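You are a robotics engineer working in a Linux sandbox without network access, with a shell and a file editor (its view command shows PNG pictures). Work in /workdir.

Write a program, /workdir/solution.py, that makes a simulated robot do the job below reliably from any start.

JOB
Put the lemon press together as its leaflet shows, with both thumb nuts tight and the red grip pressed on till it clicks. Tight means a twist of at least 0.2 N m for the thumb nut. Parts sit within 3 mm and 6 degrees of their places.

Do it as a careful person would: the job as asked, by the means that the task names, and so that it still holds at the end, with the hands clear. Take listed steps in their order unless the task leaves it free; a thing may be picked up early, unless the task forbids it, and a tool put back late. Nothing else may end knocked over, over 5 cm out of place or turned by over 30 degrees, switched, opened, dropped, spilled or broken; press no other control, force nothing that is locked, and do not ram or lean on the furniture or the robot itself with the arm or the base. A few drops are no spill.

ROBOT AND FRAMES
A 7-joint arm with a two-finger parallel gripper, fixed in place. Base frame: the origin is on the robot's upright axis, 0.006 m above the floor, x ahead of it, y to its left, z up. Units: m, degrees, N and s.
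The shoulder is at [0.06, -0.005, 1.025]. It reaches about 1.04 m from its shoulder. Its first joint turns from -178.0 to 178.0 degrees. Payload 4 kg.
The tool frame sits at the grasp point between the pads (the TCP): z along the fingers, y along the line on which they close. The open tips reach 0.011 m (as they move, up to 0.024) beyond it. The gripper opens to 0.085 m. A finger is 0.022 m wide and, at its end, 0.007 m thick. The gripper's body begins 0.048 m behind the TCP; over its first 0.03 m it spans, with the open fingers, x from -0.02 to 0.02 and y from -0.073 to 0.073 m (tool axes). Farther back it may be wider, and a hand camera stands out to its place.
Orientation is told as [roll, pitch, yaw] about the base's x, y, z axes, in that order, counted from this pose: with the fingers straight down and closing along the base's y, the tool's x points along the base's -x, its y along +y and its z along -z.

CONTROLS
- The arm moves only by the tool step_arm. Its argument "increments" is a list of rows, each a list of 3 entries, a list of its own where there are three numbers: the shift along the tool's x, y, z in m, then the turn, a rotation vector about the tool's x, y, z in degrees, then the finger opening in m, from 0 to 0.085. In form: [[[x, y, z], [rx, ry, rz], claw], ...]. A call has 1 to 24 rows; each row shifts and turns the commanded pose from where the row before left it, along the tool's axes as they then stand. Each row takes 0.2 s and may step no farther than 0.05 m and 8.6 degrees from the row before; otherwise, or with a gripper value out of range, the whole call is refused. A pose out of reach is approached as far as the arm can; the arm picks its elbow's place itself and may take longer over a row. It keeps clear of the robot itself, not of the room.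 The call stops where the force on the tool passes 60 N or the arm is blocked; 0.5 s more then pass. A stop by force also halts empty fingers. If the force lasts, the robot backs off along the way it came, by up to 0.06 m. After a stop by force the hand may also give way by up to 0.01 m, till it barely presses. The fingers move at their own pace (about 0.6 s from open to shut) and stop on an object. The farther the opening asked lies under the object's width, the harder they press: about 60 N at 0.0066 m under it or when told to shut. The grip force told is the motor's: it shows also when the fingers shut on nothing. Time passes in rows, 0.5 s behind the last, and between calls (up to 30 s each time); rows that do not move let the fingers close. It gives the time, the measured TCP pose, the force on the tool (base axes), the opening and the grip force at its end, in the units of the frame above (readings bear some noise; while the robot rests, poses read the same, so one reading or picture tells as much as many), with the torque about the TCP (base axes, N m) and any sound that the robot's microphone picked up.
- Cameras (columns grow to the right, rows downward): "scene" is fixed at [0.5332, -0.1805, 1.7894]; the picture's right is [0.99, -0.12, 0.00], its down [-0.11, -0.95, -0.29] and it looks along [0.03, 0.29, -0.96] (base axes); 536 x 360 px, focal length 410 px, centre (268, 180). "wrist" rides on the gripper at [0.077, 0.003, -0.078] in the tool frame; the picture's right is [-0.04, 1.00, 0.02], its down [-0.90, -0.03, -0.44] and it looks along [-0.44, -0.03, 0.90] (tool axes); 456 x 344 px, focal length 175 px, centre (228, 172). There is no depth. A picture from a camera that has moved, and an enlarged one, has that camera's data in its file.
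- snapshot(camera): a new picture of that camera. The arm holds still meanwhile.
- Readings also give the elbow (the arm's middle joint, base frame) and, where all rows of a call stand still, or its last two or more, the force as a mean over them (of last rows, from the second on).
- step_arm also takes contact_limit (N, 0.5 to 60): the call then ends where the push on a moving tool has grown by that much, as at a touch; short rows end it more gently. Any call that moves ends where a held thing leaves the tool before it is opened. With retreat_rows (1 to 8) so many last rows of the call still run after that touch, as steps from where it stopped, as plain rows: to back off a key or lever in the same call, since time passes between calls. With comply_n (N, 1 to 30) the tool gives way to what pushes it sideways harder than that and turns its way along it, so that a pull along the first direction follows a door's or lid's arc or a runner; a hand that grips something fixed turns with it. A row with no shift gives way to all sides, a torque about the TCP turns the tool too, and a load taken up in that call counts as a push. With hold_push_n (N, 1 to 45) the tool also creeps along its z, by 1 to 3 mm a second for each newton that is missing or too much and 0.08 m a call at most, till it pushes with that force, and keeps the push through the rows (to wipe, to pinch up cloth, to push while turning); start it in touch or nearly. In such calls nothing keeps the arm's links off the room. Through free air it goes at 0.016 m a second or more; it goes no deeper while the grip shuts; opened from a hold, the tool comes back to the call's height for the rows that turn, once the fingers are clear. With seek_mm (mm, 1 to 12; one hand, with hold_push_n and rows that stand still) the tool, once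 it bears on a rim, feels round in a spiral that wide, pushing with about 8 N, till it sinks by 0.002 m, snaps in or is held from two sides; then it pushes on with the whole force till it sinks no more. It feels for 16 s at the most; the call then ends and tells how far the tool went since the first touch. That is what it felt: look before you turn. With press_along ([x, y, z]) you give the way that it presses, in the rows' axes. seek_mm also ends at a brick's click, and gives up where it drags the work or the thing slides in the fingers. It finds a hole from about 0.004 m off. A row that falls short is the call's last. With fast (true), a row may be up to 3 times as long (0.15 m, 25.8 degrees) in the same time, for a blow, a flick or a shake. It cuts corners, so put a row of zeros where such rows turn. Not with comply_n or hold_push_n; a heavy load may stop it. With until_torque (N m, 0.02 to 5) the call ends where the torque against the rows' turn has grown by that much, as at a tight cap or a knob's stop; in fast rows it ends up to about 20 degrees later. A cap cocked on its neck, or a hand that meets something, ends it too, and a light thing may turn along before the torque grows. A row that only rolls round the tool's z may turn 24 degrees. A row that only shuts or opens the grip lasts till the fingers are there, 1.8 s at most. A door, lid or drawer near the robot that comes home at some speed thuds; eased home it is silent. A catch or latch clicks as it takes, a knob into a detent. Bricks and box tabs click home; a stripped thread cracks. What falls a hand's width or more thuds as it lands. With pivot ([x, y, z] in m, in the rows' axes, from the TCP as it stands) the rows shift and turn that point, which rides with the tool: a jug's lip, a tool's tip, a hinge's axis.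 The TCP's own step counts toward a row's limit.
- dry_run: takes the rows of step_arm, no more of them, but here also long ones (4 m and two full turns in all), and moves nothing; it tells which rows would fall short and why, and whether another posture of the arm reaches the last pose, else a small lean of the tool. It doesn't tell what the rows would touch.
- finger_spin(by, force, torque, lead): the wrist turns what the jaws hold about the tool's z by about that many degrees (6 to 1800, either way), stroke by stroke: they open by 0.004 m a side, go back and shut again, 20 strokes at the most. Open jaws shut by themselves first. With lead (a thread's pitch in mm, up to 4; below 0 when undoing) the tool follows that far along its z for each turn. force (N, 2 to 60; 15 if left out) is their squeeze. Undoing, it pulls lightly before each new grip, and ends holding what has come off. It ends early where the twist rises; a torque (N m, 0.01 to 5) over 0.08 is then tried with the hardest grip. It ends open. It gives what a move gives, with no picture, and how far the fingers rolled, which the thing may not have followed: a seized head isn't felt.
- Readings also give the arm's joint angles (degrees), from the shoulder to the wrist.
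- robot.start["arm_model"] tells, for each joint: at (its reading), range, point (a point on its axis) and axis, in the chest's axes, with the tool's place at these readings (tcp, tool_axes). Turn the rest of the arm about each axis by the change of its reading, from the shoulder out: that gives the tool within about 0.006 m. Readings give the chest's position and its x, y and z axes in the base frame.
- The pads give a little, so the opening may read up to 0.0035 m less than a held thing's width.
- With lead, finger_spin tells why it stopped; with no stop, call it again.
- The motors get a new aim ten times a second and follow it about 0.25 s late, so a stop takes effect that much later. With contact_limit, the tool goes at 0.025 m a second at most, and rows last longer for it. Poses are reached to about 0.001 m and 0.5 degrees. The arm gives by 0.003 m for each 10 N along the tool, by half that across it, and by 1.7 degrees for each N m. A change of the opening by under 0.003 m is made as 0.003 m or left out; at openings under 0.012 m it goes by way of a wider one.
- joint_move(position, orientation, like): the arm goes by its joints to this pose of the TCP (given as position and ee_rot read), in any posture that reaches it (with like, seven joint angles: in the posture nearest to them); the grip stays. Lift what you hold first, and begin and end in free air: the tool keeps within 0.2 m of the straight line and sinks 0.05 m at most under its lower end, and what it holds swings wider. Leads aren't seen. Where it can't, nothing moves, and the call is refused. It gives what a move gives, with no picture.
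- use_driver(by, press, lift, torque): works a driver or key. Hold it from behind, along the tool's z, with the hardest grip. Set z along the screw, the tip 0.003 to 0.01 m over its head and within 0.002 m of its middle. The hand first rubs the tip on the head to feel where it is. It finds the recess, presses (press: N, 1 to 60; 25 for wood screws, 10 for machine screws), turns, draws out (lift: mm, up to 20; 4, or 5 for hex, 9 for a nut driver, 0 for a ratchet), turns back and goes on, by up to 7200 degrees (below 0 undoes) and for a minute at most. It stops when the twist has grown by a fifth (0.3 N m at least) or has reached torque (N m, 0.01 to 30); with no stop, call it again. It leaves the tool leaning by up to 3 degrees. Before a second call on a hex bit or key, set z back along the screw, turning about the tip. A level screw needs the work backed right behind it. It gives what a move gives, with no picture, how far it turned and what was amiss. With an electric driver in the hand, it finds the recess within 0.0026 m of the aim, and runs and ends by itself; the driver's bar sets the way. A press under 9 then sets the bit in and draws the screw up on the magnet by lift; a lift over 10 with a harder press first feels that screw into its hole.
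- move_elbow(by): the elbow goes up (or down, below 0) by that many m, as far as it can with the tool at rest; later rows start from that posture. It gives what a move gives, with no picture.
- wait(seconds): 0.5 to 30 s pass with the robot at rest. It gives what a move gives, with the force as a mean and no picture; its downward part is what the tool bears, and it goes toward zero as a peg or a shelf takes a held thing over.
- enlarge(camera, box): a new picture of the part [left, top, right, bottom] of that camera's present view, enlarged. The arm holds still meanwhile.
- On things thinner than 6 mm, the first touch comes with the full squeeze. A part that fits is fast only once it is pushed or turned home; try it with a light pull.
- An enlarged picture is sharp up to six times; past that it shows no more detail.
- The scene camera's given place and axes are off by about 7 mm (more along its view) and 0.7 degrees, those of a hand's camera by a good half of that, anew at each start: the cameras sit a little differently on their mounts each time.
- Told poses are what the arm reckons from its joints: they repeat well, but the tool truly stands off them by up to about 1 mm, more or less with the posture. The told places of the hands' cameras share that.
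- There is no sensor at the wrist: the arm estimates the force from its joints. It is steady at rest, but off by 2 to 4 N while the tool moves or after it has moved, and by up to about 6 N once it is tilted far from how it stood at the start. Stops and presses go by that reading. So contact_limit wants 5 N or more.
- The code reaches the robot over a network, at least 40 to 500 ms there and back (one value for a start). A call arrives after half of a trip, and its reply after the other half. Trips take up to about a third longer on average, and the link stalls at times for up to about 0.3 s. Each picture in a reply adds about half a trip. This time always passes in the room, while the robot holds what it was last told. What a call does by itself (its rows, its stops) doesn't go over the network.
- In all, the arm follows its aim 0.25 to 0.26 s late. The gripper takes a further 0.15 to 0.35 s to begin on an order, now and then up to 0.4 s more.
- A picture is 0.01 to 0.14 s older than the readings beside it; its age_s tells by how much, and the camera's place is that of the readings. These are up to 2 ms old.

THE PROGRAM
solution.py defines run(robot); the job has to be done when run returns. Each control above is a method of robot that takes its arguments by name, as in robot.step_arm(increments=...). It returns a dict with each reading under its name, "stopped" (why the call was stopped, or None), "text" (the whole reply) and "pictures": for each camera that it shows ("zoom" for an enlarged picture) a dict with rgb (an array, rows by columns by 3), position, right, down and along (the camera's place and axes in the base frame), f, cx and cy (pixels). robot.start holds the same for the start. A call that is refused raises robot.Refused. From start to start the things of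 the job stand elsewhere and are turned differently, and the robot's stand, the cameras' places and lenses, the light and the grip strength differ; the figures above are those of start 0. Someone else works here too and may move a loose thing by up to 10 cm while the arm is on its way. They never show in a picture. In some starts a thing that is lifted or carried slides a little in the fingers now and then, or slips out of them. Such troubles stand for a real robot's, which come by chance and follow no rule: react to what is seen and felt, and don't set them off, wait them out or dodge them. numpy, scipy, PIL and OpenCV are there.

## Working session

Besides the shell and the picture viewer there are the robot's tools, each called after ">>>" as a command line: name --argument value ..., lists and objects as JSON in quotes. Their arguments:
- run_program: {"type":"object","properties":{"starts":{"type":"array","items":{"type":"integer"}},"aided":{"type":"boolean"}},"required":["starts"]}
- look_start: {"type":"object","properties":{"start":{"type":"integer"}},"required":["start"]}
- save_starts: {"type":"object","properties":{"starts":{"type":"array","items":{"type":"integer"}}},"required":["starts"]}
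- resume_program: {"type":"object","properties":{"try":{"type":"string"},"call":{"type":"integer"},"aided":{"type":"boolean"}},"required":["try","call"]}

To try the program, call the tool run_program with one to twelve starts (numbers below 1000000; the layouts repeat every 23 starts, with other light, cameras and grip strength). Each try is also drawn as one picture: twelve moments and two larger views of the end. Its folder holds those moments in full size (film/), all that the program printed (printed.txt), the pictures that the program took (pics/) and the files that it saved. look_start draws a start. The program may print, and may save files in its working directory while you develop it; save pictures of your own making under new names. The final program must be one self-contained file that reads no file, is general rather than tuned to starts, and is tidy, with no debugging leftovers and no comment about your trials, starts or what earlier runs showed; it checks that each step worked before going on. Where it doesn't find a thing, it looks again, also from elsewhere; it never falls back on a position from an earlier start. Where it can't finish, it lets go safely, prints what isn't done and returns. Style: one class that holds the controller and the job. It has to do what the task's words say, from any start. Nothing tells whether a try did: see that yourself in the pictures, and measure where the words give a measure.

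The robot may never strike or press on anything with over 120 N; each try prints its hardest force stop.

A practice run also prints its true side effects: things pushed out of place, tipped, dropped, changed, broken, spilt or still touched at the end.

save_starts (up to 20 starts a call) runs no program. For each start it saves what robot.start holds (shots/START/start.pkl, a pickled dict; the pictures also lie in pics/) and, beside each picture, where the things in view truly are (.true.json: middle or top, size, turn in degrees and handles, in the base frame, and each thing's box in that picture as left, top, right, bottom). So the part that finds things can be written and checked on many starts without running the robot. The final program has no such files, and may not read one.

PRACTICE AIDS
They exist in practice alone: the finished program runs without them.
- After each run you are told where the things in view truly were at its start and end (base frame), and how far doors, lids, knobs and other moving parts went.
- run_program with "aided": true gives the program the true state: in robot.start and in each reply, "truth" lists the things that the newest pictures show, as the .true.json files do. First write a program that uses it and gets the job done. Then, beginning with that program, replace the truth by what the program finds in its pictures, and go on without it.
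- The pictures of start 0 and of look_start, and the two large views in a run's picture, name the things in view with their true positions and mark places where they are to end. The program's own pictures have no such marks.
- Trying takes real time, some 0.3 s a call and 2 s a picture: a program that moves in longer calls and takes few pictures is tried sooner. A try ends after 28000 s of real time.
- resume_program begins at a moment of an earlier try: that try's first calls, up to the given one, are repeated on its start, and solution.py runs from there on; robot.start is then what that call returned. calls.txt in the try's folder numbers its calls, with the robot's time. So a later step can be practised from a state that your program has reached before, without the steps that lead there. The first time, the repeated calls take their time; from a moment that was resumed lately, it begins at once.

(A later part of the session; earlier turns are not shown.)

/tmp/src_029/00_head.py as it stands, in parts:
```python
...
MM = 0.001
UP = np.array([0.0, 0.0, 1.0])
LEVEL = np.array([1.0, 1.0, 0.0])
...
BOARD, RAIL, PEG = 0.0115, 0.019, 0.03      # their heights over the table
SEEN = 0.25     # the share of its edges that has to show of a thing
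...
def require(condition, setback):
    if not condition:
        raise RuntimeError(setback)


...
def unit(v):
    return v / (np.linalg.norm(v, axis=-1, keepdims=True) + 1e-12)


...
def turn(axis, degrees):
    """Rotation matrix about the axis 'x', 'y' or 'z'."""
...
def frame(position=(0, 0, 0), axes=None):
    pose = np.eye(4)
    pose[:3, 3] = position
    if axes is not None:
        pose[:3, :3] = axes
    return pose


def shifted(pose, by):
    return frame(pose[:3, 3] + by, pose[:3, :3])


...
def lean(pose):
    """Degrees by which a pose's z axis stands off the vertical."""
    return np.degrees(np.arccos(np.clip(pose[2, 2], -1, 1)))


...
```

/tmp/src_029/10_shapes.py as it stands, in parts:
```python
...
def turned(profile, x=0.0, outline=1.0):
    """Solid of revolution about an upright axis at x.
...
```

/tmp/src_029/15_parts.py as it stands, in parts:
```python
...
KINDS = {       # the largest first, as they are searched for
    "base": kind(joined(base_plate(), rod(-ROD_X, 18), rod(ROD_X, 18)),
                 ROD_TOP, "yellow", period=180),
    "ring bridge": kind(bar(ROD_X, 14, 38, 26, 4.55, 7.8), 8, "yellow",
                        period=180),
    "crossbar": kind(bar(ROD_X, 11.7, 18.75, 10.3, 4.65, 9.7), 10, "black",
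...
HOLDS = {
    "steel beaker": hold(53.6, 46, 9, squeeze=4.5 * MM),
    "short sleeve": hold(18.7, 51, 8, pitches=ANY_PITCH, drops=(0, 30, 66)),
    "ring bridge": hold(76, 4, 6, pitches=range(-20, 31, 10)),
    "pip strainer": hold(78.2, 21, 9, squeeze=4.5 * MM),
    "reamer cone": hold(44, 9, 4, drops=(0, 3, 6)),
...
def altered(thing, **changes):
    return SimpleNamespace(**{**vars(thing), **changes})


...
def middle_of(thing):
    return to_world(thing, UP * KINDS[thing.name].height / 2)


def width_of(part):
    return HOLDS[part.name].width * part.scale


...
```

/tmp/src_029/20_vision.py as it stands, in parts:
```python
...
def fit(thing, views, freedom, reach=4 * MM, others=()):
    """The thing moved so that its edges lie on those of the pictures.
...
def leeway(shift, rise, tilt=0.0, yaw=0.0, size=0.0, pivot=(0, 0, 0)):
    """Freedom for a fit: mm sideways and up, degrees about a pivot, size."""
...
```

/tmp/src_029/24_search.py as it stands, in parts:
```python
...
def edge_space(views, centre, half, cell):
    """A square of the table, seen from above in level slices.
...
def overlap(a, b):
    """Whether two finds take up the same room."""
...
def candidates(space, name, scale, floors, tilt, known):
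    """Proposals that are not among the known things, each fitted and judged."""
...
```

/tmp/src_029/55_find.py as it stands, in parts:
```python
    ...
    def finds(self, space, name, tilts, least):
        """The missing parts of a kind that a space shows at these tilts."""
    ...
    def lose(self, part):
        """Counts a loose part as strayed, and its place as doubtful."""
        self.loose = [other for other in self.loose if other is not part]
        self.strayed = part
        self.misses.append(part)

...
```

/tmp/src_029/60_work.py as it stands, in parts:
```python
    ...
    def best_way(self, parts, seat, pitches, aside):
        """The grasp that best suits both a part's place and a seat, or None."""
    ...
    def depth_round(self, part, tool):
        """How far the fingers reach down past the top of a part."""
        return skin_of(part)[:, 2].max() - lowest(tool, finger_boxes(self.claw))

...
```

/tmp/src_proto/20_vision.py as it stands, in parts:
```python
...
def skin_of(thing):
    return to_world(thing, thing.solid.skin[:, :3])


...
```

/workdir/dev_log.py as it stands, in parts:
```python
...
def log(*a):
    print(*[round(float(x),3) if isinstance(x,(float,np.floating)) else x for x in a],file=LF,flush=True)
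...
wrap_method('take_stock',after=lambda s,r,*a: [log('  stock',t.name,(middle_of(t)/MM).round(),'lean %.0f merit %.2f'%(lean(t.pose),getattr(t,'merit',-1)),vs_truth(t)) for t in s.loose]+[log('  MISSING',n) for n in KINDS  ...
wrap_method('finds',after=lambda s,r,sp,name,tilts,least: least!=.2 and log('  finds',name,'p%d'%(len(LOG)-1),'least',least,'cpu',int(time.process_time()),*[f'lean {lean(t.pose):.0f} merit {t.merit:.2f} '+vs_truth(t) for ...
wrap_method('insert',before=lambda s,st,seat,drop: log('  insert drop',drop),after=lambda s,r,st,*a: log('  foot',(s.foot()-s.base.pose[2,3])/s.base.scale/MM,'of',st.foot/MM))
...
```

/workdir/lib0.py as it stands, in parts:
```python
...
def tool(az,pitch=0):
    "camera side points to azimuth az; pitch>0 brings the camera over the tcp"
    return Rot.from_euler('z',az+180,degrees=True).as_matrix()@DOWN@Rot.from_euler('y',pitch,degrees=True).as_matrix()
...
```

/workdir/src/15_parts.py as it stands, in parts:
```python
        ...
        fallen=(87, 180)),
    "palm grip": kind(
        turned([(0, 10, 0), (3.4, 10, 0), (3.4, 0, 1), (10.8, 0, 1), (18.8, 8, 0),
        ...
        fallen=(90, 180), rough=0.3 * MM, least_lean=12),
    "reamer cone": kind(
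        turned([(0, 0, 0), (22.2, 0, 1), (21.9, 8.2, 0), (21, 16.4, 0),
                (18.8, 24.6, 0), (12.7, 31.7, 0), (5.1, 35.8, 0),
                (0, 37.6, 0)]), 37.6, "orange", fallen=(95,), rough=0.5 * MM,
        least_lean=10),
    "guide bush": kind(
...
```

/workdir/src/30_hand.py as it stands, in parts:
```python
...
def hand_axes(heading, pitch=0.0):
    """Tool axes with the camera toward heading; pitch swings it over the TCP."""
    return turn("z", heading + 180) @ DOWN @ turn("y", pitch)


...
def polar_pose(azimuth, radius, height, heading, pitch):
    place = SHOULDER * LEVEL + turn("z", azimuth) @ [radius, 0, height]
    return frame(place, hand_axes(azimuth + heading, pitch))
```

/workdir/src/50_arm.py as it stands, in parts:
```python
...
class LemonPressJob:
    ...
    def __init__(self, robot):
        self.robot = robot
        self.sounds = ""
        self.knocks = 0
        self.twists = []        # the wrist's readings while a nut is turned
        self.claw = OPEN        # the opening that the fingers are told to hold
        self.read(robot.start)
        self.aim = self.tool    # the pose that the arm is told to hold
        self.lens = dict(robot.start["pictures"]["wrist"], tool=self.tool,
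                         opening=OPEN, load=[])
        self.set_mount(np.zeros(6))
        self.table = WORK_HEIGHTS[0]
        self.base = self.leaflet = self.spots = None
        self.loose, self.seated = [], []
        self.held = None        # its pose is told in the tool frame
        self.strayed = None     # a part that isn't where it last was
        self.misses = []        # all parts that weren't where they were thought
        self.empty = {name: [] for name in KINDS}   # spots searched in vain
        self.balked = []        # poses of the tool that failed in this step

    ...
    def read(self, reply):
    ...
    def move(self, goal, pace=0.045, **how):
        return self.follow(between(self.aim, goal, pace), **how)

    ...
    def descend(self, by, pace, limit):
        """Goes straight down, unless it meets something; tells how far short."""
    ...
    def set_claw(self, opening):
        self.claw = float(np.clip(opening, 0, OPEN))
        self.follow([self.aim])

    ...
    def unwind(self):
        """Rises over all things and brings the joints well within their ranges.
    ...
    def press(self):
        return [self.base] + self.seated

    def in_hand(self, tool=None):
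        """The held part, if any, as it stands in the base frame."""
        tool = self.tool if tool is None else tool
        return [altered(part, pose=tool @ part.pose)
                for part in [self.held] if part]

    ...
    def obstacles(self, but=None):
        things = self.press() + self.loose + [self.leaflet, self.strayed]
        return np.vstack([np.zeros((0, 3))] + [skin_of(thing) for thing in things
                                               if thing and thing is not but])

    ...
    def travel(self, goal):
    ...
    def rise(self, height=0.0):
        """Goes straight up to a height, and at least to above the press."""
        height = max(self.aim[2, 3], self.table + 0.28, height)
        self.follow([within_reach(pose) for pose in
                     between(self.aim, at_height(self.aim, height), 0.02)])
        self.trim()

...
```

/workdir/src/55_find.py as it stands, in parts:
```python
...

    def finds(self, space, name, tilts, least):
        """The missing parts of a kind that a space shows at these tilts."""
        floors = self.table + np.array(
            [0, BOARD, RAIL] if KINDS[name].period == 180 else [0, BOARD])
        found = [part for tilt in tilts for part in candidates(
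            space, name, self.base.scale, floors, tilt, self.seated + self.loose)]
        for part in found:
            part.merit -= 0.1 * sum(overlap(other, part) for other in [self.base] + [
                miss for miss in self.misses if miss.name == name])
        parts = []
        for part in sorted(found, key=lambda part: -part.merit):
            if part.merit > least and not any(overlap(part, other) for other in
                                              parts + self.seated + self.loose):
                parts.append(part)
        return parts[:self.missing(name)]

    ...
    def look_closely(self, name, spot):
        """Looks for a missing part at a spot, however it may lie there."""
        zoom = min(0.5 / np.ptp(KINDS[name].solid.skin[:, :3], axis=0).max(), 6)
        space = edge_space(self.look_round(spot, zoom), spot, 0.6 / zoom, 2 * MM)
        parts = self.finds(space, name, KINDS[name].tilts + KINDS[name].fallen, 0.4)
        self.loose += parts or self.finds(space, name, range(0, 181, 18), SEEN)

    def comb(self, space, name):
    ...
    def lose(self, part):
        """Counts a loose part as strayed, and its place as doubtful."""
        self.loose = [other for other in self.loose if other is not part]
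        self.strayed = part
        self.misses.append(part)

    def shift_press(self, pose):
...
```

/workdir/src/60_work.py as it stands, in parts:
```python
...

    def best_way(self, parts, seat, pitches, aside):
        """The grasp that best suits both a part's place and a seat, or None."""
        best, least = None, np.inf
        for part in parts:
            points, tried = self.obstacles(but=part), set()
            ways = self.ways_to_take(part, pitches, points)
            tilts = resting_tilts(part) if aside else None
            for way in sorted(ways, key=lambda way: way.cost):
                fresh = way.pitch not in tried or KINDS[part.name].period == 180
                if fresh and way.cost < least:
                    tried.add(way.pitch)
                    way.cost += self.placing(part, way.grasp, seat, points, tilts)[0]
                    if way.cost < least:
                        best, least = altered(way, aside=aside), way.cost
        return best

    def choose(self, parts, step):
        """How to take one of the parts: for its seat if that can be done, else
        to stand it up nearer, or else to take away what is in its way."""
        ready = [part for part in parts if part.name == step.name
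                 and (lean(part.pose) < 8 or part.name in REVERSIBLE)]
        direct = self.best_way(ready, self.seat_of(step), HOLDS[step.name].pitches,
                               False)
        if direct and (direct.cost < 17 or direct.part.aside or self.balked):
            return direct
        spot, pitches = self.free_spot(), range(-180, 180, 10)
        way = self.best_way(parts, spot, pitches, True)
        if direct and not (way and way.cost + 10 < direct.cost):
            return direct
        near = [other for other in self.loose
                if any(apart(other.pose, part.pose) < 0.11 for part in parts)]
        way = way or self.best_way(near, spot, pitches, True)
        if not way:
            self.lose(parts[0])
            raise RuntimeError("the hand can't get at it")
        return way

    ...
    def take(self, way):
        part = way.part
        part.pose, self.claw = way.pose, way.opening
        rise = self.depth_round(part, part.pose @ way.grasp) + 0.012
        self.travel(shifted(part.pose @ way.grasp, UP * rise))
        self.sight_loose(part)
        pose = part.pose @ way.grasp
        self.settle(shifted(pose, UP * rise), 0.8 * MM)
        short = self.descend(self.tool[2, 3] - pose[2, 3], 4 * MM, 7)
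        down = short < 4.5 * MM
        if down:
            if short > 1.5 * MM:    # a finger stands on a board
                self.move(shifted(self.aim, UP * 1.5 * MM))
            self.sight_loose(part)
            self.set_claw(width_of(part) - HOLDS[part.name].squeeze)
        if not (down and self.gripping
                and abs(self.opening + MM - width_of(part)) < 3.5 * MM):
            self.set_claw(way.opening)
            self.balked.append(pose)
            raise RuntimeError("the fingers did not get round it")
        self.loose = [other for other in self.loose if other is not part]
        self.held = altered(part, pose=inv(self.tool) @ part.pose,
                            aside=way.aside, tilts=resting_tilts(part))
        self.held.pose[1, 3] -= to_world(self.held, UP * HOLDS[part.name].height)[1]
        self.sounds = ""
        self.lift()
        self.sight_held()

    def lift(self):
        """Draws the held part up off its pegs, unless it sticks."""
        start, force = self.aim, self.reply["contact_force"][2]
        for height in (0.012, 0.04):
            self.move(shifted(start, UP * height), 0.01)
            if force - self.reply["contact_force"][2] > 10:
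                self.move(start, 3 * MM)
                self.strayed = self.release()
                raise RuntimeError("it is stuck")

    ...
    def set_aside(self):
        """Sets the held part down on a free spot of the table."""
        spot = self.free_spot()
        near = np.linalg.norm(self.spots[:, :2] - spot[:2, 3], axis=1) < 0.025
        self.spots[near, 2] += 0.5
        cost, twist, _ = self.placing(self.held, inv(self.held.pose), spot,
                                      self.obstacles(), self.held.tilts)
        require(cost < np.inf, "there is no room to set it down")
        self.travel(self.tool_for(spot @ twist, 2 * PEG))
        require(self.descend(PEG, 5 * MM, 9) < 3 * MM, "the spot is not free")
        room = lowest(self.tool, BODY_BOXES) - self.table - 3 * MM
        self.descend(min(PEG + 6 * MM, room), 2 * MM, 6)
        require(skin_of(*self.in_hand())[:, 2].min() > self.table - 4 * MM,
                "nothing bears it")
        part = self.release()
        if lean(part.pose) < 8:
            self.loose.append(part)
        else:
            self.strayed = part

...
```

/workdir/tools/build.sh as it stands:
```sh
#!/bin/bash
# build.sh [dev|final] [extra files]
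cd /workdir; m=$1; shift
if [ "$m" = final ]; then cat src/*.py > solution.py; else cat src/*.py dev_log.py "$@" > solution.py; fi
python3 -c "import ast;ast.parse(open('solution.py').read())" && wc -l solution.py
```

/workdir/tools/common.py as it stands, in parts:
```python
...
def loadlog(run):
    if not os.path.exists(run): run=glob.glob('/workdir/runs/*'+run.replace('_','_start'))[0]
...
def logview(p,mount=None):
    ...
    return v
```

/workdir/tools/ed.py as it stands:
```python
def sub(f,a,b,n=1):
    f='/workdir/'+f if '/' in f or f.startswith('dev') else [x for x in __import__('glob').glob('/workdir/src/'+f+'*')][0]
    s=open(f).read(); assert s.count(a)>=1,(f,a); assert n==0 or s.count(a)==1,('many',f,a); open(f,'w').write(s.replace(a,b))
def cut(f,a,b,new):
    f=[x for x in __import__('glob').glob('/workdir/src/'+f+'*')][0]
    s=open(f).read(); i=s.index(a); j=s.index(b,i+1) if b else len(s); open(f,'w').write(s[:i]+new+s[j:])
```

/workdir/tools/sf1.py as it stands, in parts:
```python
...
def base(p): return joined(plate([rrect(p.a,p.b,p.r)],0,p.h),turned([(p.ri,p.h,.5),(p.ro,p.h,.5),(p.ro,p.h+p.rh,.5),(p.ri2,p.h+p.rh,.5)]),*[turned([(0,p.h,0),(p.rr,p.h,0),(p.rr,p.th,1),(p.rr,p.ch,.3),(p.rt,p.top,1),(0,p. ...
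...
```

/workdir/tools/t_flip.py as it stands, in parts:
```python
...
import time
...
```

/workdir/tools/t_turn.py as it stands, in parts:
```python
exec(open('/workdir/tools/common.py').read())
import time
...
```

View /workdir/pics/m.png

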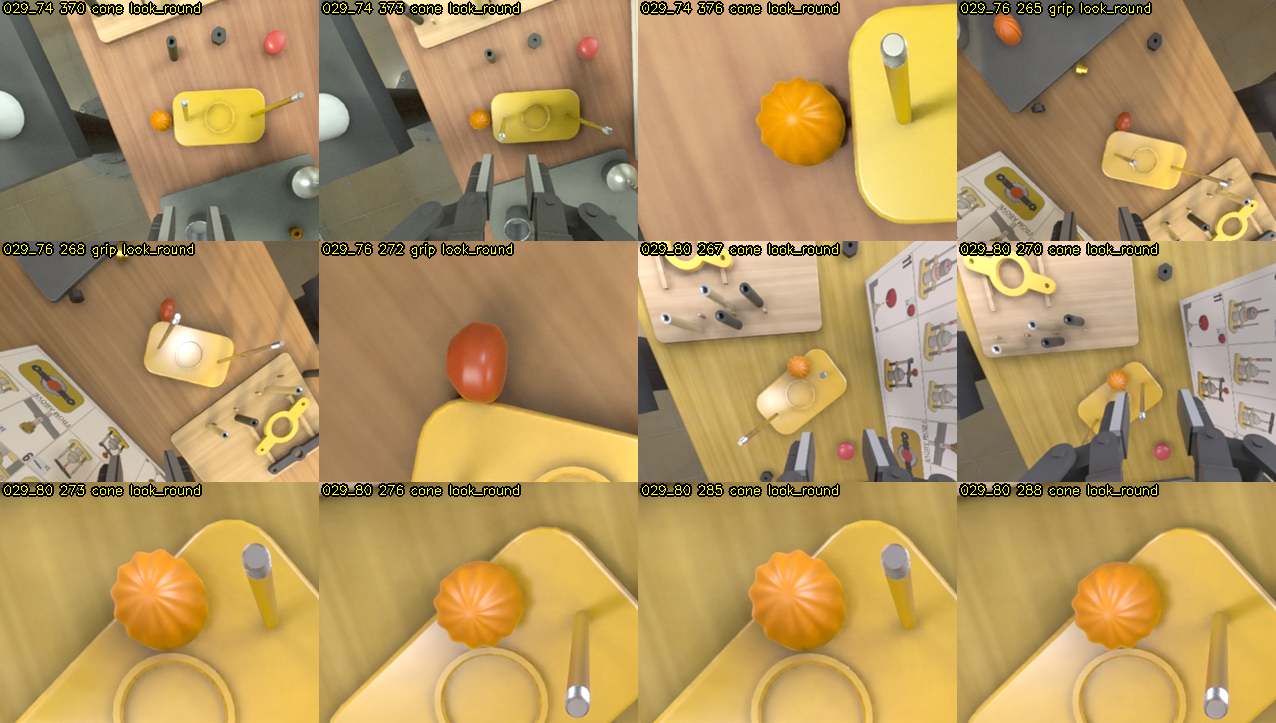

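```bash
cd /workdir && cat > /tmp/t.py <<'EOF'
exec(open('/workdir/tools/common.py').read())
import time
for run,i,name in (('029_80',276,'reamer cone'),('029_74',362,'reamer cone'),('029_76',257,'palm grip')):
    L=loadlog(run); V=[logview(p) for p in L[i-5:i+1]]; base=V[0].press[0]; q=V[-1].truth[name][0]; spot=np.array(q['centre'])
    space=edge_space(V,spot,.1,2*MM); tb=base.pose[2,3]
    F=[p for t in range(0,181,18) for p in candidates(space,name,base.scale,tb+np.array([0,BOARD]),t,[])]
    for p in sorted(F,key=lambda p:-p.merit)[:40:4]:
        g=fit(altered(p,rough=.6*MM),V,leeway(.1,.1),4*MM,[base])
        print(run,f'lean {lean(p.pose):.0f} merit {p.merit:.2f} sup {p.support:.2f} weak {p.weakest:.2f} ev {p.evidence:.0f} odds {p.odds:.0f} | {g.support:.2f} {g.evidence:.0f}',overlap(base,p),((middle_of(p)-spot)/MM).round(),(skin_of(p)[:,2].min()-tb)//MM)
EOF
python3 /tmp/t.py; sed -n '/^def in_sight/,$p' src/20_vision.py
```

```text
029_80 lean 36 merit 0.51 sup 0.58 weak 0.52 ev 114 odds 25 | 0.57 98 True [-11. -45.  -9.] -1.0
029_80 lean 0 merit 0.49 sup 0.54 weak 0.46 ev 189 odds 33 | 0.54 186 True [-0.  1.  1.] 17.0
029_80 lean 0 merit 0.48 sup 0.54 weak 0.45 ev 185 odds 30 | 0.54 184 True [-0.  1.  1.] 17.0
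029_80 lean 46 merit 0.46 sup 0.55 weak 0.47 ev 109 odds 19 | 0.54 97 True [  1. -46. -10.] -2.0
029_80 lean 20 merit 0.42 sup 0.50 weak 0.43 ev 100 odds 10 | 0.47 85 True [ -2. -46.  -2.] 8.0
029_80 lean 34 merit 0.39 sup 0.53 weak 0.37 ev 104 odds 16 | 0.57 91 True [ -7. -51.  -8.] 1.0
029_80 lean 162 merit 0.37 sup 0.45 weak 0.38 ev 119 odds -0 | 0.44 110 True [-10. -46. -20.] -3.0
029_80 lean 143 merit 0.36 sup 0.48 weak 0.34 ev 109 odds 6 | 0.46 101 True [ -8. -52. -19.] -2.0
029_80 lean 92 merit 0.35 sup 0.43 weak 0.36 ev 82 odds -5 | 0.42 77 True [ -6. -41. -14.] 0.0
029_80 lean 45 merit 0.33 sup 0.43 weak 0.33 ev 87 odds -5 | 0.44 87 True [ -6. -51.  -6.] 1.0
029_74 lean 0 merit 0.51 sup 0.61 weak 0.46 ev 208 odds 55 | 0.61 208 False [-0. -1.  0.] 0.0
029_74 lean 0 merit 0.50 sup 0.61 weak 0.45 ev 207 odds 54 | 0.61 208 False [-0. -1.  0.] 0.0
029_74 lean 0 merit 0.49 sup 0.60 weak 0.44 ev 205 odds 52 | 0.60 205 False [-0. -1.  1.] 0.0
029_74 lean 36 merit 0.19 sup 0.32 weak 0.14 ev 110 odds -46 | 0.32 110 False [-1. -9.  3.] -5.0
029_74 lean 121 merit 0.17 sup 0.21 weak 0.15 ev 97 odds -111 | 0.21 97 False [ 4. -7. -4.] -4.0
029_74 lean 66 merit 0.16 sup 0.23 weak 0.15 ev 77 odds -73 | 0.23 77 False [2. 1. 3.] -5.0
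029_74 lean 146 merit 0.15 sup 0.23 weak 0.17 ev 113 odds -107 | 0.23 110 False [-4. -7. -7.] -6.0
029_74 lean 163 merit 0.15 sup 0.20 weak 0.13 ev 97 odds -117 | 0.21 98 False [ 6. -5. -6.] -5.0
029_74 lean 113 merit 0.14 sup 0.22 weak 0.10 ev 101 odds -102 | 0.23 102 False [-2. -5. -3.] -4.0
029_74 lean 74 merit 0.13 sup 0.18 weak 0.11 ev 63 odds -91 | 0.18 62 False [ -0. -24.   6.] -1.0
029_76 lean 89 merit 0.60 sup 0.68 weak 0.63 ev 251 odds 85 | 0.68 252 False [-1.  0.  0.] -2.0
029_76 lean 66 merit 0.37 sup 0.48 weak 0.39 ev 145 odds 9 | 0.48 146 False [-1.  1. -1.] -2.0
029_76 lean 88 merit 0.27 sup 0.38 weak 0.28 ev 140 odds -27 | 0.37 136 False [-1. -0. -2.] -4.0
029_76 lean 20 merit 0.23 sup 0.37 weak 0.25 ev 121 odds -24 | 0.37 119 False [-3.  3. -2.] -1.0
029_76 lean 0 merit 0.21 sup 0.36 weak 0.22 ev 118 odds -29 | 0.36 118 False [-3.  3. -2.] 2.0
029_76 lean 21 merit 0.20 sup 0.33 weak 0.22 ev 108 odds -38 | 0.33 107 False [-4.  3. -2.] 0.0
029_76 lean 163 merit 0.16 sup 0.25 weak 0.21 ev 154 odds -127 | 0.25 156 False [-4.  2.  3.] 5.0
029_76 lean 87 merit 0.16 sup 0.25 weak 0.19 ev 84 odds -70 | 0.24 83 False [ 2. -1.  1.] -1.0
029_76 lean 58 merit 0.12 sup 0.53 weak 0.37 ev 40 odds 6 | 0.65 19 True [ 1. 83. -1.] -2.0
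029_76 lean 129 merit 0.10 sup 0.20 weak 0.13 ev 104 odds -127 | 0.19 99 False [-1.  4.  2.] 0.0
def in_sight(view, points, others=()):
    """Which points are in the picture, and not behind the hand or others."""
    seen = in_picture(view, project(view, points)[0])
    to_tool = inv(view.tool)
    start, eye = apply(to_tool, points)[:, None], apply(to_tool, view.eye)
    boxes = np.vstack([finger_boxes(view.opening), BODY_BOXES[:2]])
    near, far = ((boxes[:, side] + grow - start) / (eye - start + 1e-12)
                 for side, grow in ((0, -0.6 * MM), (1, 0.6 * MM)))
    enter, leave = np.minimum(near, far).max(2), np.maximum(near, far).min(2)
    seen &= ~((enter < leave) & (leave > 0)).any(1)
    lifted = points + unit(view.eye - points) * 1.5 * MM
    for other in [*others, *view.load]:
        if seen.any():
            seen[seen] = ~other.solid.hides(to_local(other, lifted[seen]),
                                            to_local(other, view.eye))
    return seen


def lines_of(thing, eye):
    """A thing's edges as an eye sees them, in the base frame. Those that are
    faint while it stands and mirrors the table show well when it lies."""
    points, along, weight = edges_seen(thing.solid, to_local(thing, eye))
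    return (to_world(thing, points), along @ thing.pose[:3, :3].T,
            weight ** (1 if lean(thing.pose) < 60 else 0.2))


def edge_matches(thing, view, reach, others):
    """The model's visible edge points and the picture's edges near each."""
    points, along, weight = lines_of(thing, view.eye)
    seen = in_sight(view, points, others)
    if seen.sum() < 8:
        return None
    points, along, weight = points[seen], along[seen], weight[seen]
    pixels, depth = project(view, points)
    size = depth / view.f
    ahead = (project(view, points + along * 0.1 * MM)[0] - pixels) / (0.1 * MM)
    weight = weight * np.clip(np.linalg.norm(ahead, axis=1) * size, 0.05, 1)
    ahead = unit(ahead)
    normal = ahead[:, ::-1] * [1, -1]
    span = int(np.clip(reach / np.median(size), 4, 60))
    steps = np.arange(-span - 1, span + 2)
    places = pixels[:, None] + steps[:, None] * normal[:, None]
    xx, xy, yy = np.mean([sample(view.contrast, places + d * ahead[:, None])
                          for d in (-1.5, 0, 1.5)], axis=0).transpose(2, 0, 1)
    nx, ny = normal.T[:, :, None]
    across = np.maximum(nx * nx * xx + 2 * nx * ny * xy + ny * ny * yy, 0)
    quality = across / (across + 8) * (across / (xx + yy + 1e-6)) ** 6
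    slope = np.sqrt(across)
    left, middle, right = slope[:, :-2], slope[:, 1:-1], slope[:, 2:]
    strongest = cv2.dilate(middle, np.ones((1, 7), np.uint8)) + 1e-6
    quality = (quality[:, 1:-1] * (middle >= left) * (middle > right)
               * np.minimum(1, 2.5 * middle / strongest) ** 2)
    offset = steps[1:-1] + np.clip(
        0.5 * (left - right) / (left - 2 * middle + right - 1e-9), -0.5, 0.5)
    best = np.argsort(-quality, axis=1)[:, :8]
    plane = np.c_[normal, -(normal * (pixels - view.centre)).sum(1) / view.f]
    gradient = plane @ view.axes
    arm = points - thing.pose[:3, 3]
    return SimpleNamespace(
        offset=np.take_along_axis(offset, best, 1) * size[:, None],
        quality=np.take_along_axis(quality, best, 1), size=size, weight=weight,
        pixels=pixels, normal=normal,
        jacobian=np.c_[gradient, np.cross(arm, gradient),
                       (arm * gradient).sum(1)])


def fit(thing, views, freedom, reach=4 * MM, others=()):
    """The thing moved so that its edges lie on those of the pictures.

    Each row of freedom is one likely error of the given pose: a shift, a turn
    about the thing's origin and a change of size. The result's support is the
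    share of its visible edges that the pictures show, weakest that share in
    the worst direction, evidence their amount, and odds that amount less what
    the other edges tell against it.
    """
    thing = altered(thing, support=0.0, weakest=0.0, evidence=0.0, odds=0.0)
    outline = skin_of(thing)[::7]
    views = [v for v in views if in_picture(v, project(v, outline)[0]).any()]
    gone = np.zeros(len(freedom))
    for blur in (reach / 2, reach / 4, reach / 10, 0):
        found = [edge_matches(thing, view, 2.5 * blur + 0.8 * MM, others)
                 for view in views]
        found = [match for match in found if match]
        if not found:
            return thing
        offset, quality, size, weight, jacobian = (
            np.concatenate([getattr(match, name) for match in found])
            for name in ("offset", "quality", "size", "weight", "jacobian"))
        jacobian = jacobian @ freedom.T
        sharp = np.hypot(0.6 * size, thing.rough)
        step = np.zeros(len(freedom))
        for shrink in np.linspace(1, 0.5, 7):
            sigma = np.hypot(sharp, blur * shrink)
            miss = (offset - (jacobian @ step)[:, None]) / sigma[:, None]
            vote = quality * np.exp(-0.5 * miss ** 2)
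            total = vote.sum(1) + 1e-9
            aim = (vote * offset).sum(1) / total
            trust = 0.1 * weight * total / (total + 0.25) / sigma ** 2
            stiffness = (jacobian.T * trust) @ jacobian + np.eye(len(step))
            step = np.linalg.solve(stiffness, jacobian.T @ (trust * aim) - gone)
        gone += step
        change = step @ freedom
        thing.pose = frame(thing.pose[:3, 3] + change[:3],
                           spin(change[3:6]) @ thing.pose[:3, :3])
        thing.scale *= 1 + change[6]
    thing.evidence = weight @ vote.max(1)
    thing.support = thing.evidence / weight.sum()
    thing.odds = thing.evidence - 0.45 * weight.sum()
    ways = np.concatenate([match.jacobian[:, :3] for match in found])
    shown, expected = ((ways.T * weight * share) @ ways + least * np.eye(3)
                       for share, least in ((vote.max(1), 0.1), (1, 0.2)))
    thing.weakest = eigvalsh(shown, expected)[0]
    return thing


def leeway(shift, rise, tilt=0.0, yaw=0.0, size=0.0, pivot=(0, 0, 0)):
    """Freedom for a fit: mm sideways and up, degrees about a pivot, size."""
    spread = np.r_[np.array([shift, shift, rise]) * MM,
                   np.radians([tilt, tilt, yaw]), size]
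    freedom = np.diag(spread)[spread > 0]
    freedom[:, :3] += np.cross(pivot, freedom[:, 3:6])
    return freedom
```

```bash
cd /workdir && cat > /tmp/e.py <<'EOF'
exec(open('/workdir/tools/ed.py').read())
sub('50','''        self.misses = []        # all parts that weren't where they were thought
''','')
cut('55','    def finds','        parts = []','''    def finds(self, space, name, tilts, least, doubt=0.1):
        """The missing parts of a kind that a space shows at these tilts. Those
        that might be features of the base are doubted."""
        floors = self.table + np.array(
            [0, BOARD, RAIL] if KINDS[name].period == 180 else [0, BOARD])
        found = [part for tilt in tilts for part in candidates(
            space, name, self.base.scale, floors, tilt, self.seated + self.loose)]
        for part in found:
            part.merit -= doubt * overlap(self.base, part)
''')
sub('55','''        parts = self.finds(space, name, KINDS[name].tilts + KINDS[name].fallen, 0.4)
        self.loose += parts or self.finds(space, name, range(0, 181, 18), SEEN)
''','''        tilts = KINDS[name].tilts + KINDS[name].fallen
        self.loose += (self.finds(space, name, tilts, 0.4, 0.03)
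                       or self.finds(space, name, range(0, 181, 18), 0.3, 0.05))
''')
sub('55','''        """Counts a loose part as strayed, and its place as doubtful."""''','''        """Counts a loose part as strayed."""''')
sub('55','''        self.misses.append(part)
''','')
sub('15','''        turned([(0, 0, 0), (22.2, 0, 1), (21.9, 8.2, 0), (21, 16.4, 0),
                (18.8, 24.6, 0), (12.7, 31.7, 0), (5.1, 35.8, 0),
                (0, 37.6, 0)]), 37.6, "orange", fallen=(95,), rough=0.5 * MM,
        least_lean=10),''','''        turned([(0, 11, 0), (4.5, 11, 0), (4.5, 0, 1), (22.2, 0, 1), (21.9, 8.2, 0),
                (21, 16.4, 0), (18.8, 24.6, 0), (12.7, 31.7, 0), (5.1, 35.8, 0),
                (0, 37.6, 0)]), 37.6, "orange", fallen=(90, 180), rough=0.5 * MM,
        least_lean=10),''')
sub('60','''        self.descend(min(PEG + 6 * MM, room), 2 * MM, 6)
        require(skin_of(*self.in_hand())[:, 2].min() > self.table - 4 * MM,
''','''        self.descend(min(PEG + 12 * MM, room), 2 * MM, 6)
        require(skin_of(*self.in_hand())[:, 2].min() > self.table - 10 * MM,
''')
sub('60','''            self.set_claw(width_of(part) - HOLDS[part.name].squeeze)
        if not (down''','''            self.set_claw(width_of(part) - HOLDS[part.name].squeeze)
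        elif lean(part.pose) > 55 and self.depth_round(part, self.tool) > 3 * MM:
            self.shove(part)
        if not (down''')
sub('60','''    def lift(self):''','''    def shove(self, part):
        """Rolls a lying part that the fingers only half cage off what it lies
        against: away from the base, or the other way at every second go."""
        across = unit(self.tool[:3, 1] * LEVEL)
        across *= np.copysign(0.03, across @ (part.pose - self.base.pose)[:3, 3])
        self.move(shifted(self.aim, UP * MM))
        self.move(shifted(self.aim, across * (-1) ** len(self.balked)), 3 * MM,
                  contact_limit=7)
        self.aim = self.tool
        self.lose(part)

    def lift(self):''')
sub('60','''    def best_way(self, parts, seat, pitches, aside):
        """The grasp that best suits both a part's place and a seat, or None."""
        best, least = None, np.inf
        for part in parts:
            points, tried = self.obstacles(but=part), set()
''','''    def best_way(self, parts, seat, pitches, aside, ground=0.0):
        """The grasp that best suits both a part's place and a seat, or None.
        What is lower than ground is left to the sense of touch."""
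        best, least = None, np.inf
        for part in parts:
            points, tried = self.obstacles(but=part), set()
            points = points[points[:, 2] > ground]
''')
sub('60','''        way = way or self.best_way(near, spot, pitches, True)
''','''        way = (way or self.best_way(near, spot, pitches, True)
               or self.best_way(parts, spot, pitches, True, self.table + RAIL))
''')
sub('dev_log.py','lambda s,r,sp,name,tilts,least:','lambda s,r,sp,name,tilts,least,*a:')
EOF
python3 /tmp/e.py; python3 tools/t_flip.py 029_78 029_80 029_76 029_74 024_47 024_46 024_49 024_50 2>&1 | grep cone; sed -n 572,596p runs/029_start76/log.txt | grep -v '^#' | cut -c1-200
```

```text
029_78 252 cone      true   0 |   0 0.72 0.53  50   19 | 178 0.36 0.23  53  -12
029_78 269 cone      true 180 |   0 0.39 0.32  44   -7 | 180 0.62 0.56 126   34
029_80 226 cone      true   0 |   0 0.73 0.66  88   34 | 175 0.31 0.25  62  -28
029_80 243 cone      true 146 | 145 0.61 0.51  78   20 |  34 0.35 0.30  23   -7
029_80 260 cone      true   0 |   0 0.65 0.49  74   23 | 177 0.32 0.22  65  -27
029_80 289 cone      true   0 |   0 0.55 0.34  47    8 | 176 0.30 0.20  49  -24
029_76 593 cone      true   0 |   0 0.64 0.59  74   22 | 179 0.23 0.16  45  -43
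029_76 610 cone      true  90 |  86 0.72 0.67  83   31 |  95 0.26 0.19  50  -38
029_76 627 cone      true   0 |   0 0.63 0.51  72   21 | 176 0.32 0.24  65  -27
029_74 299 cone      true   0 |   0 0.76 0.70  89   36 | 180 0.24 0.20  46  -42
029_74 346 cone      true  90 |  86 0.69 0.63  80   28 |  90 0.14 0.05  27  -57
024_47 119 cone      true   0 |   0 0.63 0.48  73   21 | 177 0.31 0.23  63  -30
024_46 119 cone      true   0 |   0 0.60 0.45  67   17 | 174 0.29 0.19  57  -32
024_49 119 cone      true   0 |   0 0.62 0.49  71   19 | 178 0.29 0.19  59  -33
024_50 119 cone      true  18 |  12 0.47 0.38  52    3 | 166 0.29 0.20  55  -29
024_50 124 cone      true   0 |   0 0.63 0.51  71   20 | 176 0.29 0.19  59  -33
!!!!! START palm grip [90]
  plan palm grip cost 41.599 pitch -90 open 0.055 aside True lean 89.408 r 0.498
  attitude palm grip p258 lean 91 sup 0.58 odds 20 vs truth [-0.6 -0.2 -0.7] tilt 90
  plan thumb nut cost 0.349 pitch 0 open 0.043 aside True lean 0.182 r 0.459
  sight_loose.fit thumb nut p260 d=[ 0.1 -0.   0.1] r=[-0.  -0.  -0.1] lean 0 sup 0.83 weak 0.70 ev 45 vs truth [-0.6 -0.8  1. ] tilt 0
  sight_loose.fit thumb nut p261 d=[ 0.  -0.1  0. ] r=[-0. -0.  0.] lean 0 sup 0.83 weak 0.69 ev 43 vs truth [-0.6 -0.9  1. ] tilt 0
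  sight_held.fit thumb nut p262 d=[0.2 0.4 0.1] r=[ 0. -0. -0.] lean 0 sup 0.79 weak 0.67 ev 38 vs truth [-0.4 -0.5  0.9] tilt 0
  sight_held.best_fit thumb nut p262 d=[0.  0.4 0.3] r=[ 0.  -0.1 -0.1] lean 0 sup 0.80 weak 0.68 ev 39 vs truth [-0.5 -0.4  0.7] tilt 0
!!!!! palm grip the hand can't get at it
```

```bash
cd /workdir && cat > dev_arm.py <<'EOF'
def main(j):
    j.unwind(); j.table=.74
    for az,s in ((0,1),(-30,-1)):
        base=polar_pose(az,.5,1.0,0,0)
        j.travel(base)
        for yaw,sl in ((25*s,40),(25*s,68),(5*s,78),(0,78)):
            R=turn('z',az+yaw)@turn('y',-sl)@turn('z',-az-yaw)
            j.move(frame(base[:3,3],R@hand_axes(az+70*s))); log(np.round(j.reply['joint angles']))
        for h in (90*s,-90*s):
            try: j.travel(polar_pose(az,.5,1.02,h,15))
            except RuntimeError as e: log('!!!!!',e)
    j.travel(polar_pose(-30,.4,1.0,0,-28)); j.rise(1.25); log(np.round(j.reply['joint angles']))
EOF
tools/build.sh dev dev_arm.py
```

```text
2325 solution.py
```

>>> run_program --starts '[0,3]' --aided true

```text
start 0: the program ran to its end; ended at 86 s after 26 calls; force stops 0; side effects: none; picture: runs/030_start0/film.png
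truly, at the start (base frame, m): lemon press base middle [0.612, 0.175, 0.827], turned 93.0 degrees; steel beaker middle [0.684, -0.071, 0.77], turned -67.0 degrees; short sleeve middle [0.206, 0.314, 0.763], turned 92.0 degrees; short sleeve middle [0.499, 0.335, 0.763], turned 41.0 degrees; ring bridge middle [0.277, 0.37, 0.757], turned 26.0 degrees; pip strainer middle [0.764, -0.189, 0.757], turned 22.0 degrees; reamer cone middle [0.764, -0.03, 0.763], turned 10.0 degrees; domed plunger middle [0.857, 0.009, 0.803], turned -60.0 degrees; long sleeve middle [0.397, 0.311, 0.785], turned 164.0 degrees; long sleeve middle [0.466, 0.361, 0.785], turned -30.0 degrees; crossbar middle [0.253, 0.448, 0.758], turned -145.0 degrees; guide bush middle [0.909, 0.091, 0.743], turned 138.0 degrees; thumb nut middle [0.486, 0.555, 0.742], turned -22.0 degrees; thumb nut middle [0.489, 0.426, 0.753], turned 97.0 degrees; palm grip middle [0.842, -0.163, 0.759], turned -77.0 degrees
truly, at the end (base frame, m): lemon press base middle [0.612, 0.175, 0.827], turned 93.0 degrees; steel beaker middle [0.684, -0.071, 0.77], turned -67.0 degrees; short sleeve middle [0.206, 0.314, 0.763], turned 92.0 degrees; short sleeve middle [0.499, 0.335, 0.763], turned 41.0 degrees; ring bridge middle [0.277, 0.37, 0.757], turned 26.0 degrees; pip strainer middle [0.764, -0.189, 0.757], turned 22.0 degrees; reamer cone middle [0.764, -0.03, 0.763], turned 10.0 degrees; domed plunger middle [0.857, 0.009, 0.803], turned -60.0 degrees; long sleeve middle [0.397, 0.311, 0.785], turned 164.0 degrees; long sleeve middle [0.466, 0.361, 0.785], turned -30.0 degrees; crossbar middle [0.253, 0.448, 0.758], turned -145.0 degrees; guide bush middle [0.909, 0.091, 0.743], turned 138.0 degrees; thumb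 nut middle [0.486, 0.555, 0.742], turned -22.0 degrees; thumb nut middle [0.489, 0.426, 0.753], turned 97.0 degrees; palm grip middle [0.842, -0.163, 0.759], turned -77.0 degrees

start 3: the program ran to its end; ended at 91 s after 26 calls; force stops 0; side effects: none; picture: runs/030_start3/film.png
truly, at the start (base frame, m): lemon press base middle [0.484, 0.202, 0.824], turned -112.0 degrees; steel beaker middle [0.637, -0.098, 0.769], turned -170.0 degrees; short sleeve middle [0.526, 0.398, 0.762], turned 60.0 degrees; short sleeve middle [0.432, 0.314, 0.762], turned -139.0 degrees; ring bridge middle [0.251, 0.362, 0.756], turned -151.0 degrees; pip strainer middle [0.699, -0.155, 0.756], turned 67.0 degrees; reamer cone middle [0.752, -0.022, 0.762], turned -49.0 degrees; domed plunger middle [0.829, 0.022, 0.801], turned 159.0 degrees; long sleeve middle [0.338, 0.287, 0.783], turned -68.0 degrees; long sleeve middle [0.36, 0.332, 0.783], turned -66.0 degrees; crossbar middle [0.192, 0.435, 0.757], turned -176.0 degrees; guide bush middle [0.816, 0.082, 0.754], turned 154.0 degrees; thumb nut middle [0.393, 0.399, 0.752], turned -168.0 degrees; thumb nut middle [0.36, 0.46, 0.752], turned 127.0 degrees; palm grip middle [0.654, 0.005, 0.758], turned -44.0 degrees; peg board middle [0.287, 0.387, 0.746], turned -59.0 degrees
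truly, at the end (base frame, m): lemon press base middle [0.484, 0.202, 0.824], turned -112.0 degrees; steel beaker middle [0.637, -0.098, 0.769], turned -170.0 degrees; short sleeve middle [0.526, 0.398, 0.762], turned 60.0 degrees; short sleeve middle [0.432, 0.314, 0.762], turned -139.0 degrees; ring bridge middle [0.251, 0.362, 0.756], turned -151.0 degrees; pip strainer middle [0.699, -0.155, 0.756], turned 67.0 degrees; reamer cone middle [0.752, -0.022, 0.762], turned -49.0 degrees; domed plunger middle [0.829, 0.022, 0.801], turned 159.0 degrees; long sleeve middle [0.338, 0.287, 0.783], turned -68.0 degrees; long sleeve middle [0.36, 0.332, 0.783], turned -66.0 degrees; crossbar middle [0.192, 0.435, 0.757], turned -176.0 degrees; guide bush middle [0.816, 0.082, 0.754], turned 154.0 degrees; thumb nut middle [0.393, 0.399, 0.752], turned -168.0 degrees; thumb nut middle [0.36, 0.46, 0.752], turned 127.0 degrees; palm grip middle [0.654, 0.005, 0.758], turned -44.0 degrees
```

```bash
cd /workdir && cut -c1-190 runs/030_start3/log.txt | grep -v 'main n'; head -5 runs/030_start0/log.txt | cut -c1-190
```

```text
#1 t2 rise<unwind n6 [ 442.9  121.6 1150.5] e[-0.3  0.1  0.5] 0.0 F[-1  1 -1] o85.1 g0 
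#3 t11 roll<unwind n1 [ 649.   189.1 1149.7] e[-0.   0.1 -0.2] 0.4 F[1 0 0] o85.1 g0 T 0.11 w 0.4 
[-48.  16. -40. 116. -35.  22. 112.]
[-78.  63. -88. 136. -27. -27. 133.]
[-67.  63. -83. 145. -16. -56. 128.]
[-66.  62. -83. 145. -16. -58. 127.]
[ 28.  16.  55. 119.  23.  19. -98.]
[  49.   52.   86.  139.   12.  -25. -110.]
[-42.  32. -40. 145. -41. -77. -34.]
[-47.  34. -46. 145. -41. -80. -31.]
#18 t56 rise<unwind n7 [ 493.4 -255.5 1151.5] e[ 0.4 -0.5  1.5] 0.2 F[1 0 1] o85.1 g0 
#19 t61 unwind<travel n0 [ 638.5 -227.4 1150.6] e[145.2  28.   -0.7] 107.0 F[ 0 -2  2] o85.1 g0 [ -37   13  -19   92 -170  -28  -17] 
#20 t70 unwind<travel n0 [ 638.7 -226.6 1150. ] e[ 0.2  0.8 -0.6] 170.3 F[1 0 1] o85.1 g0 [-21  12   1  92  -2  28   2] 
#21 t71 roll<unwind n1 [ 638.8 -226.4 1149.9] e[ 0.1  0.2 -0.1] 0.5 F[1 0 1] o85.1 g0 T 0.19 w 1.0 
[-30.  18.   3.  49.  -1. 117.   2.]
real 52.193 cpu 0.512
#1 t1 rise<unwind n4 [ 448.4  -96.4 1150.3] e[-0.2  0.4  0.3] 0.1 F[ 0 -1  0] o85.0 g0 
#2 t10 unwind<main n0 [ 663.8 -146.6 1150.1] e[215.3 -50.   -0.1] 167.7 F[ 0 -2  1] o85.0 g0 [-17  12  -4  92   0  28   0] 
#3 t11 roll<unwind n1 [ 663.8 -146.6 1150.3] e[-0.   0.   0.2] 0.2 F[ 0 -2  1] o85.0 g0 T 0.31 w 0.2 
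#4 t13 travel<main n9 [560.   -5.2 998.5] e[ 0.  -0.2 -1.5] 0.4 F[0 0 0] o85.0 g0 [-5 28 -7 78  4 73 -2] 
#5 t17 main n14 [560.2  -5.2 999.5] e[ 0.2 -0.2 -0.5] 0.1 F[ 0 -3  1] o85.0 g0 
```

```bash
cd /workdir && tools/build.sh dev && df -h /workdir | tail -1 && du -sh runs
```

```text
2313 solution.py
/dev/vda        252G  8.2G   74G  11% /
6.5G	runs
```

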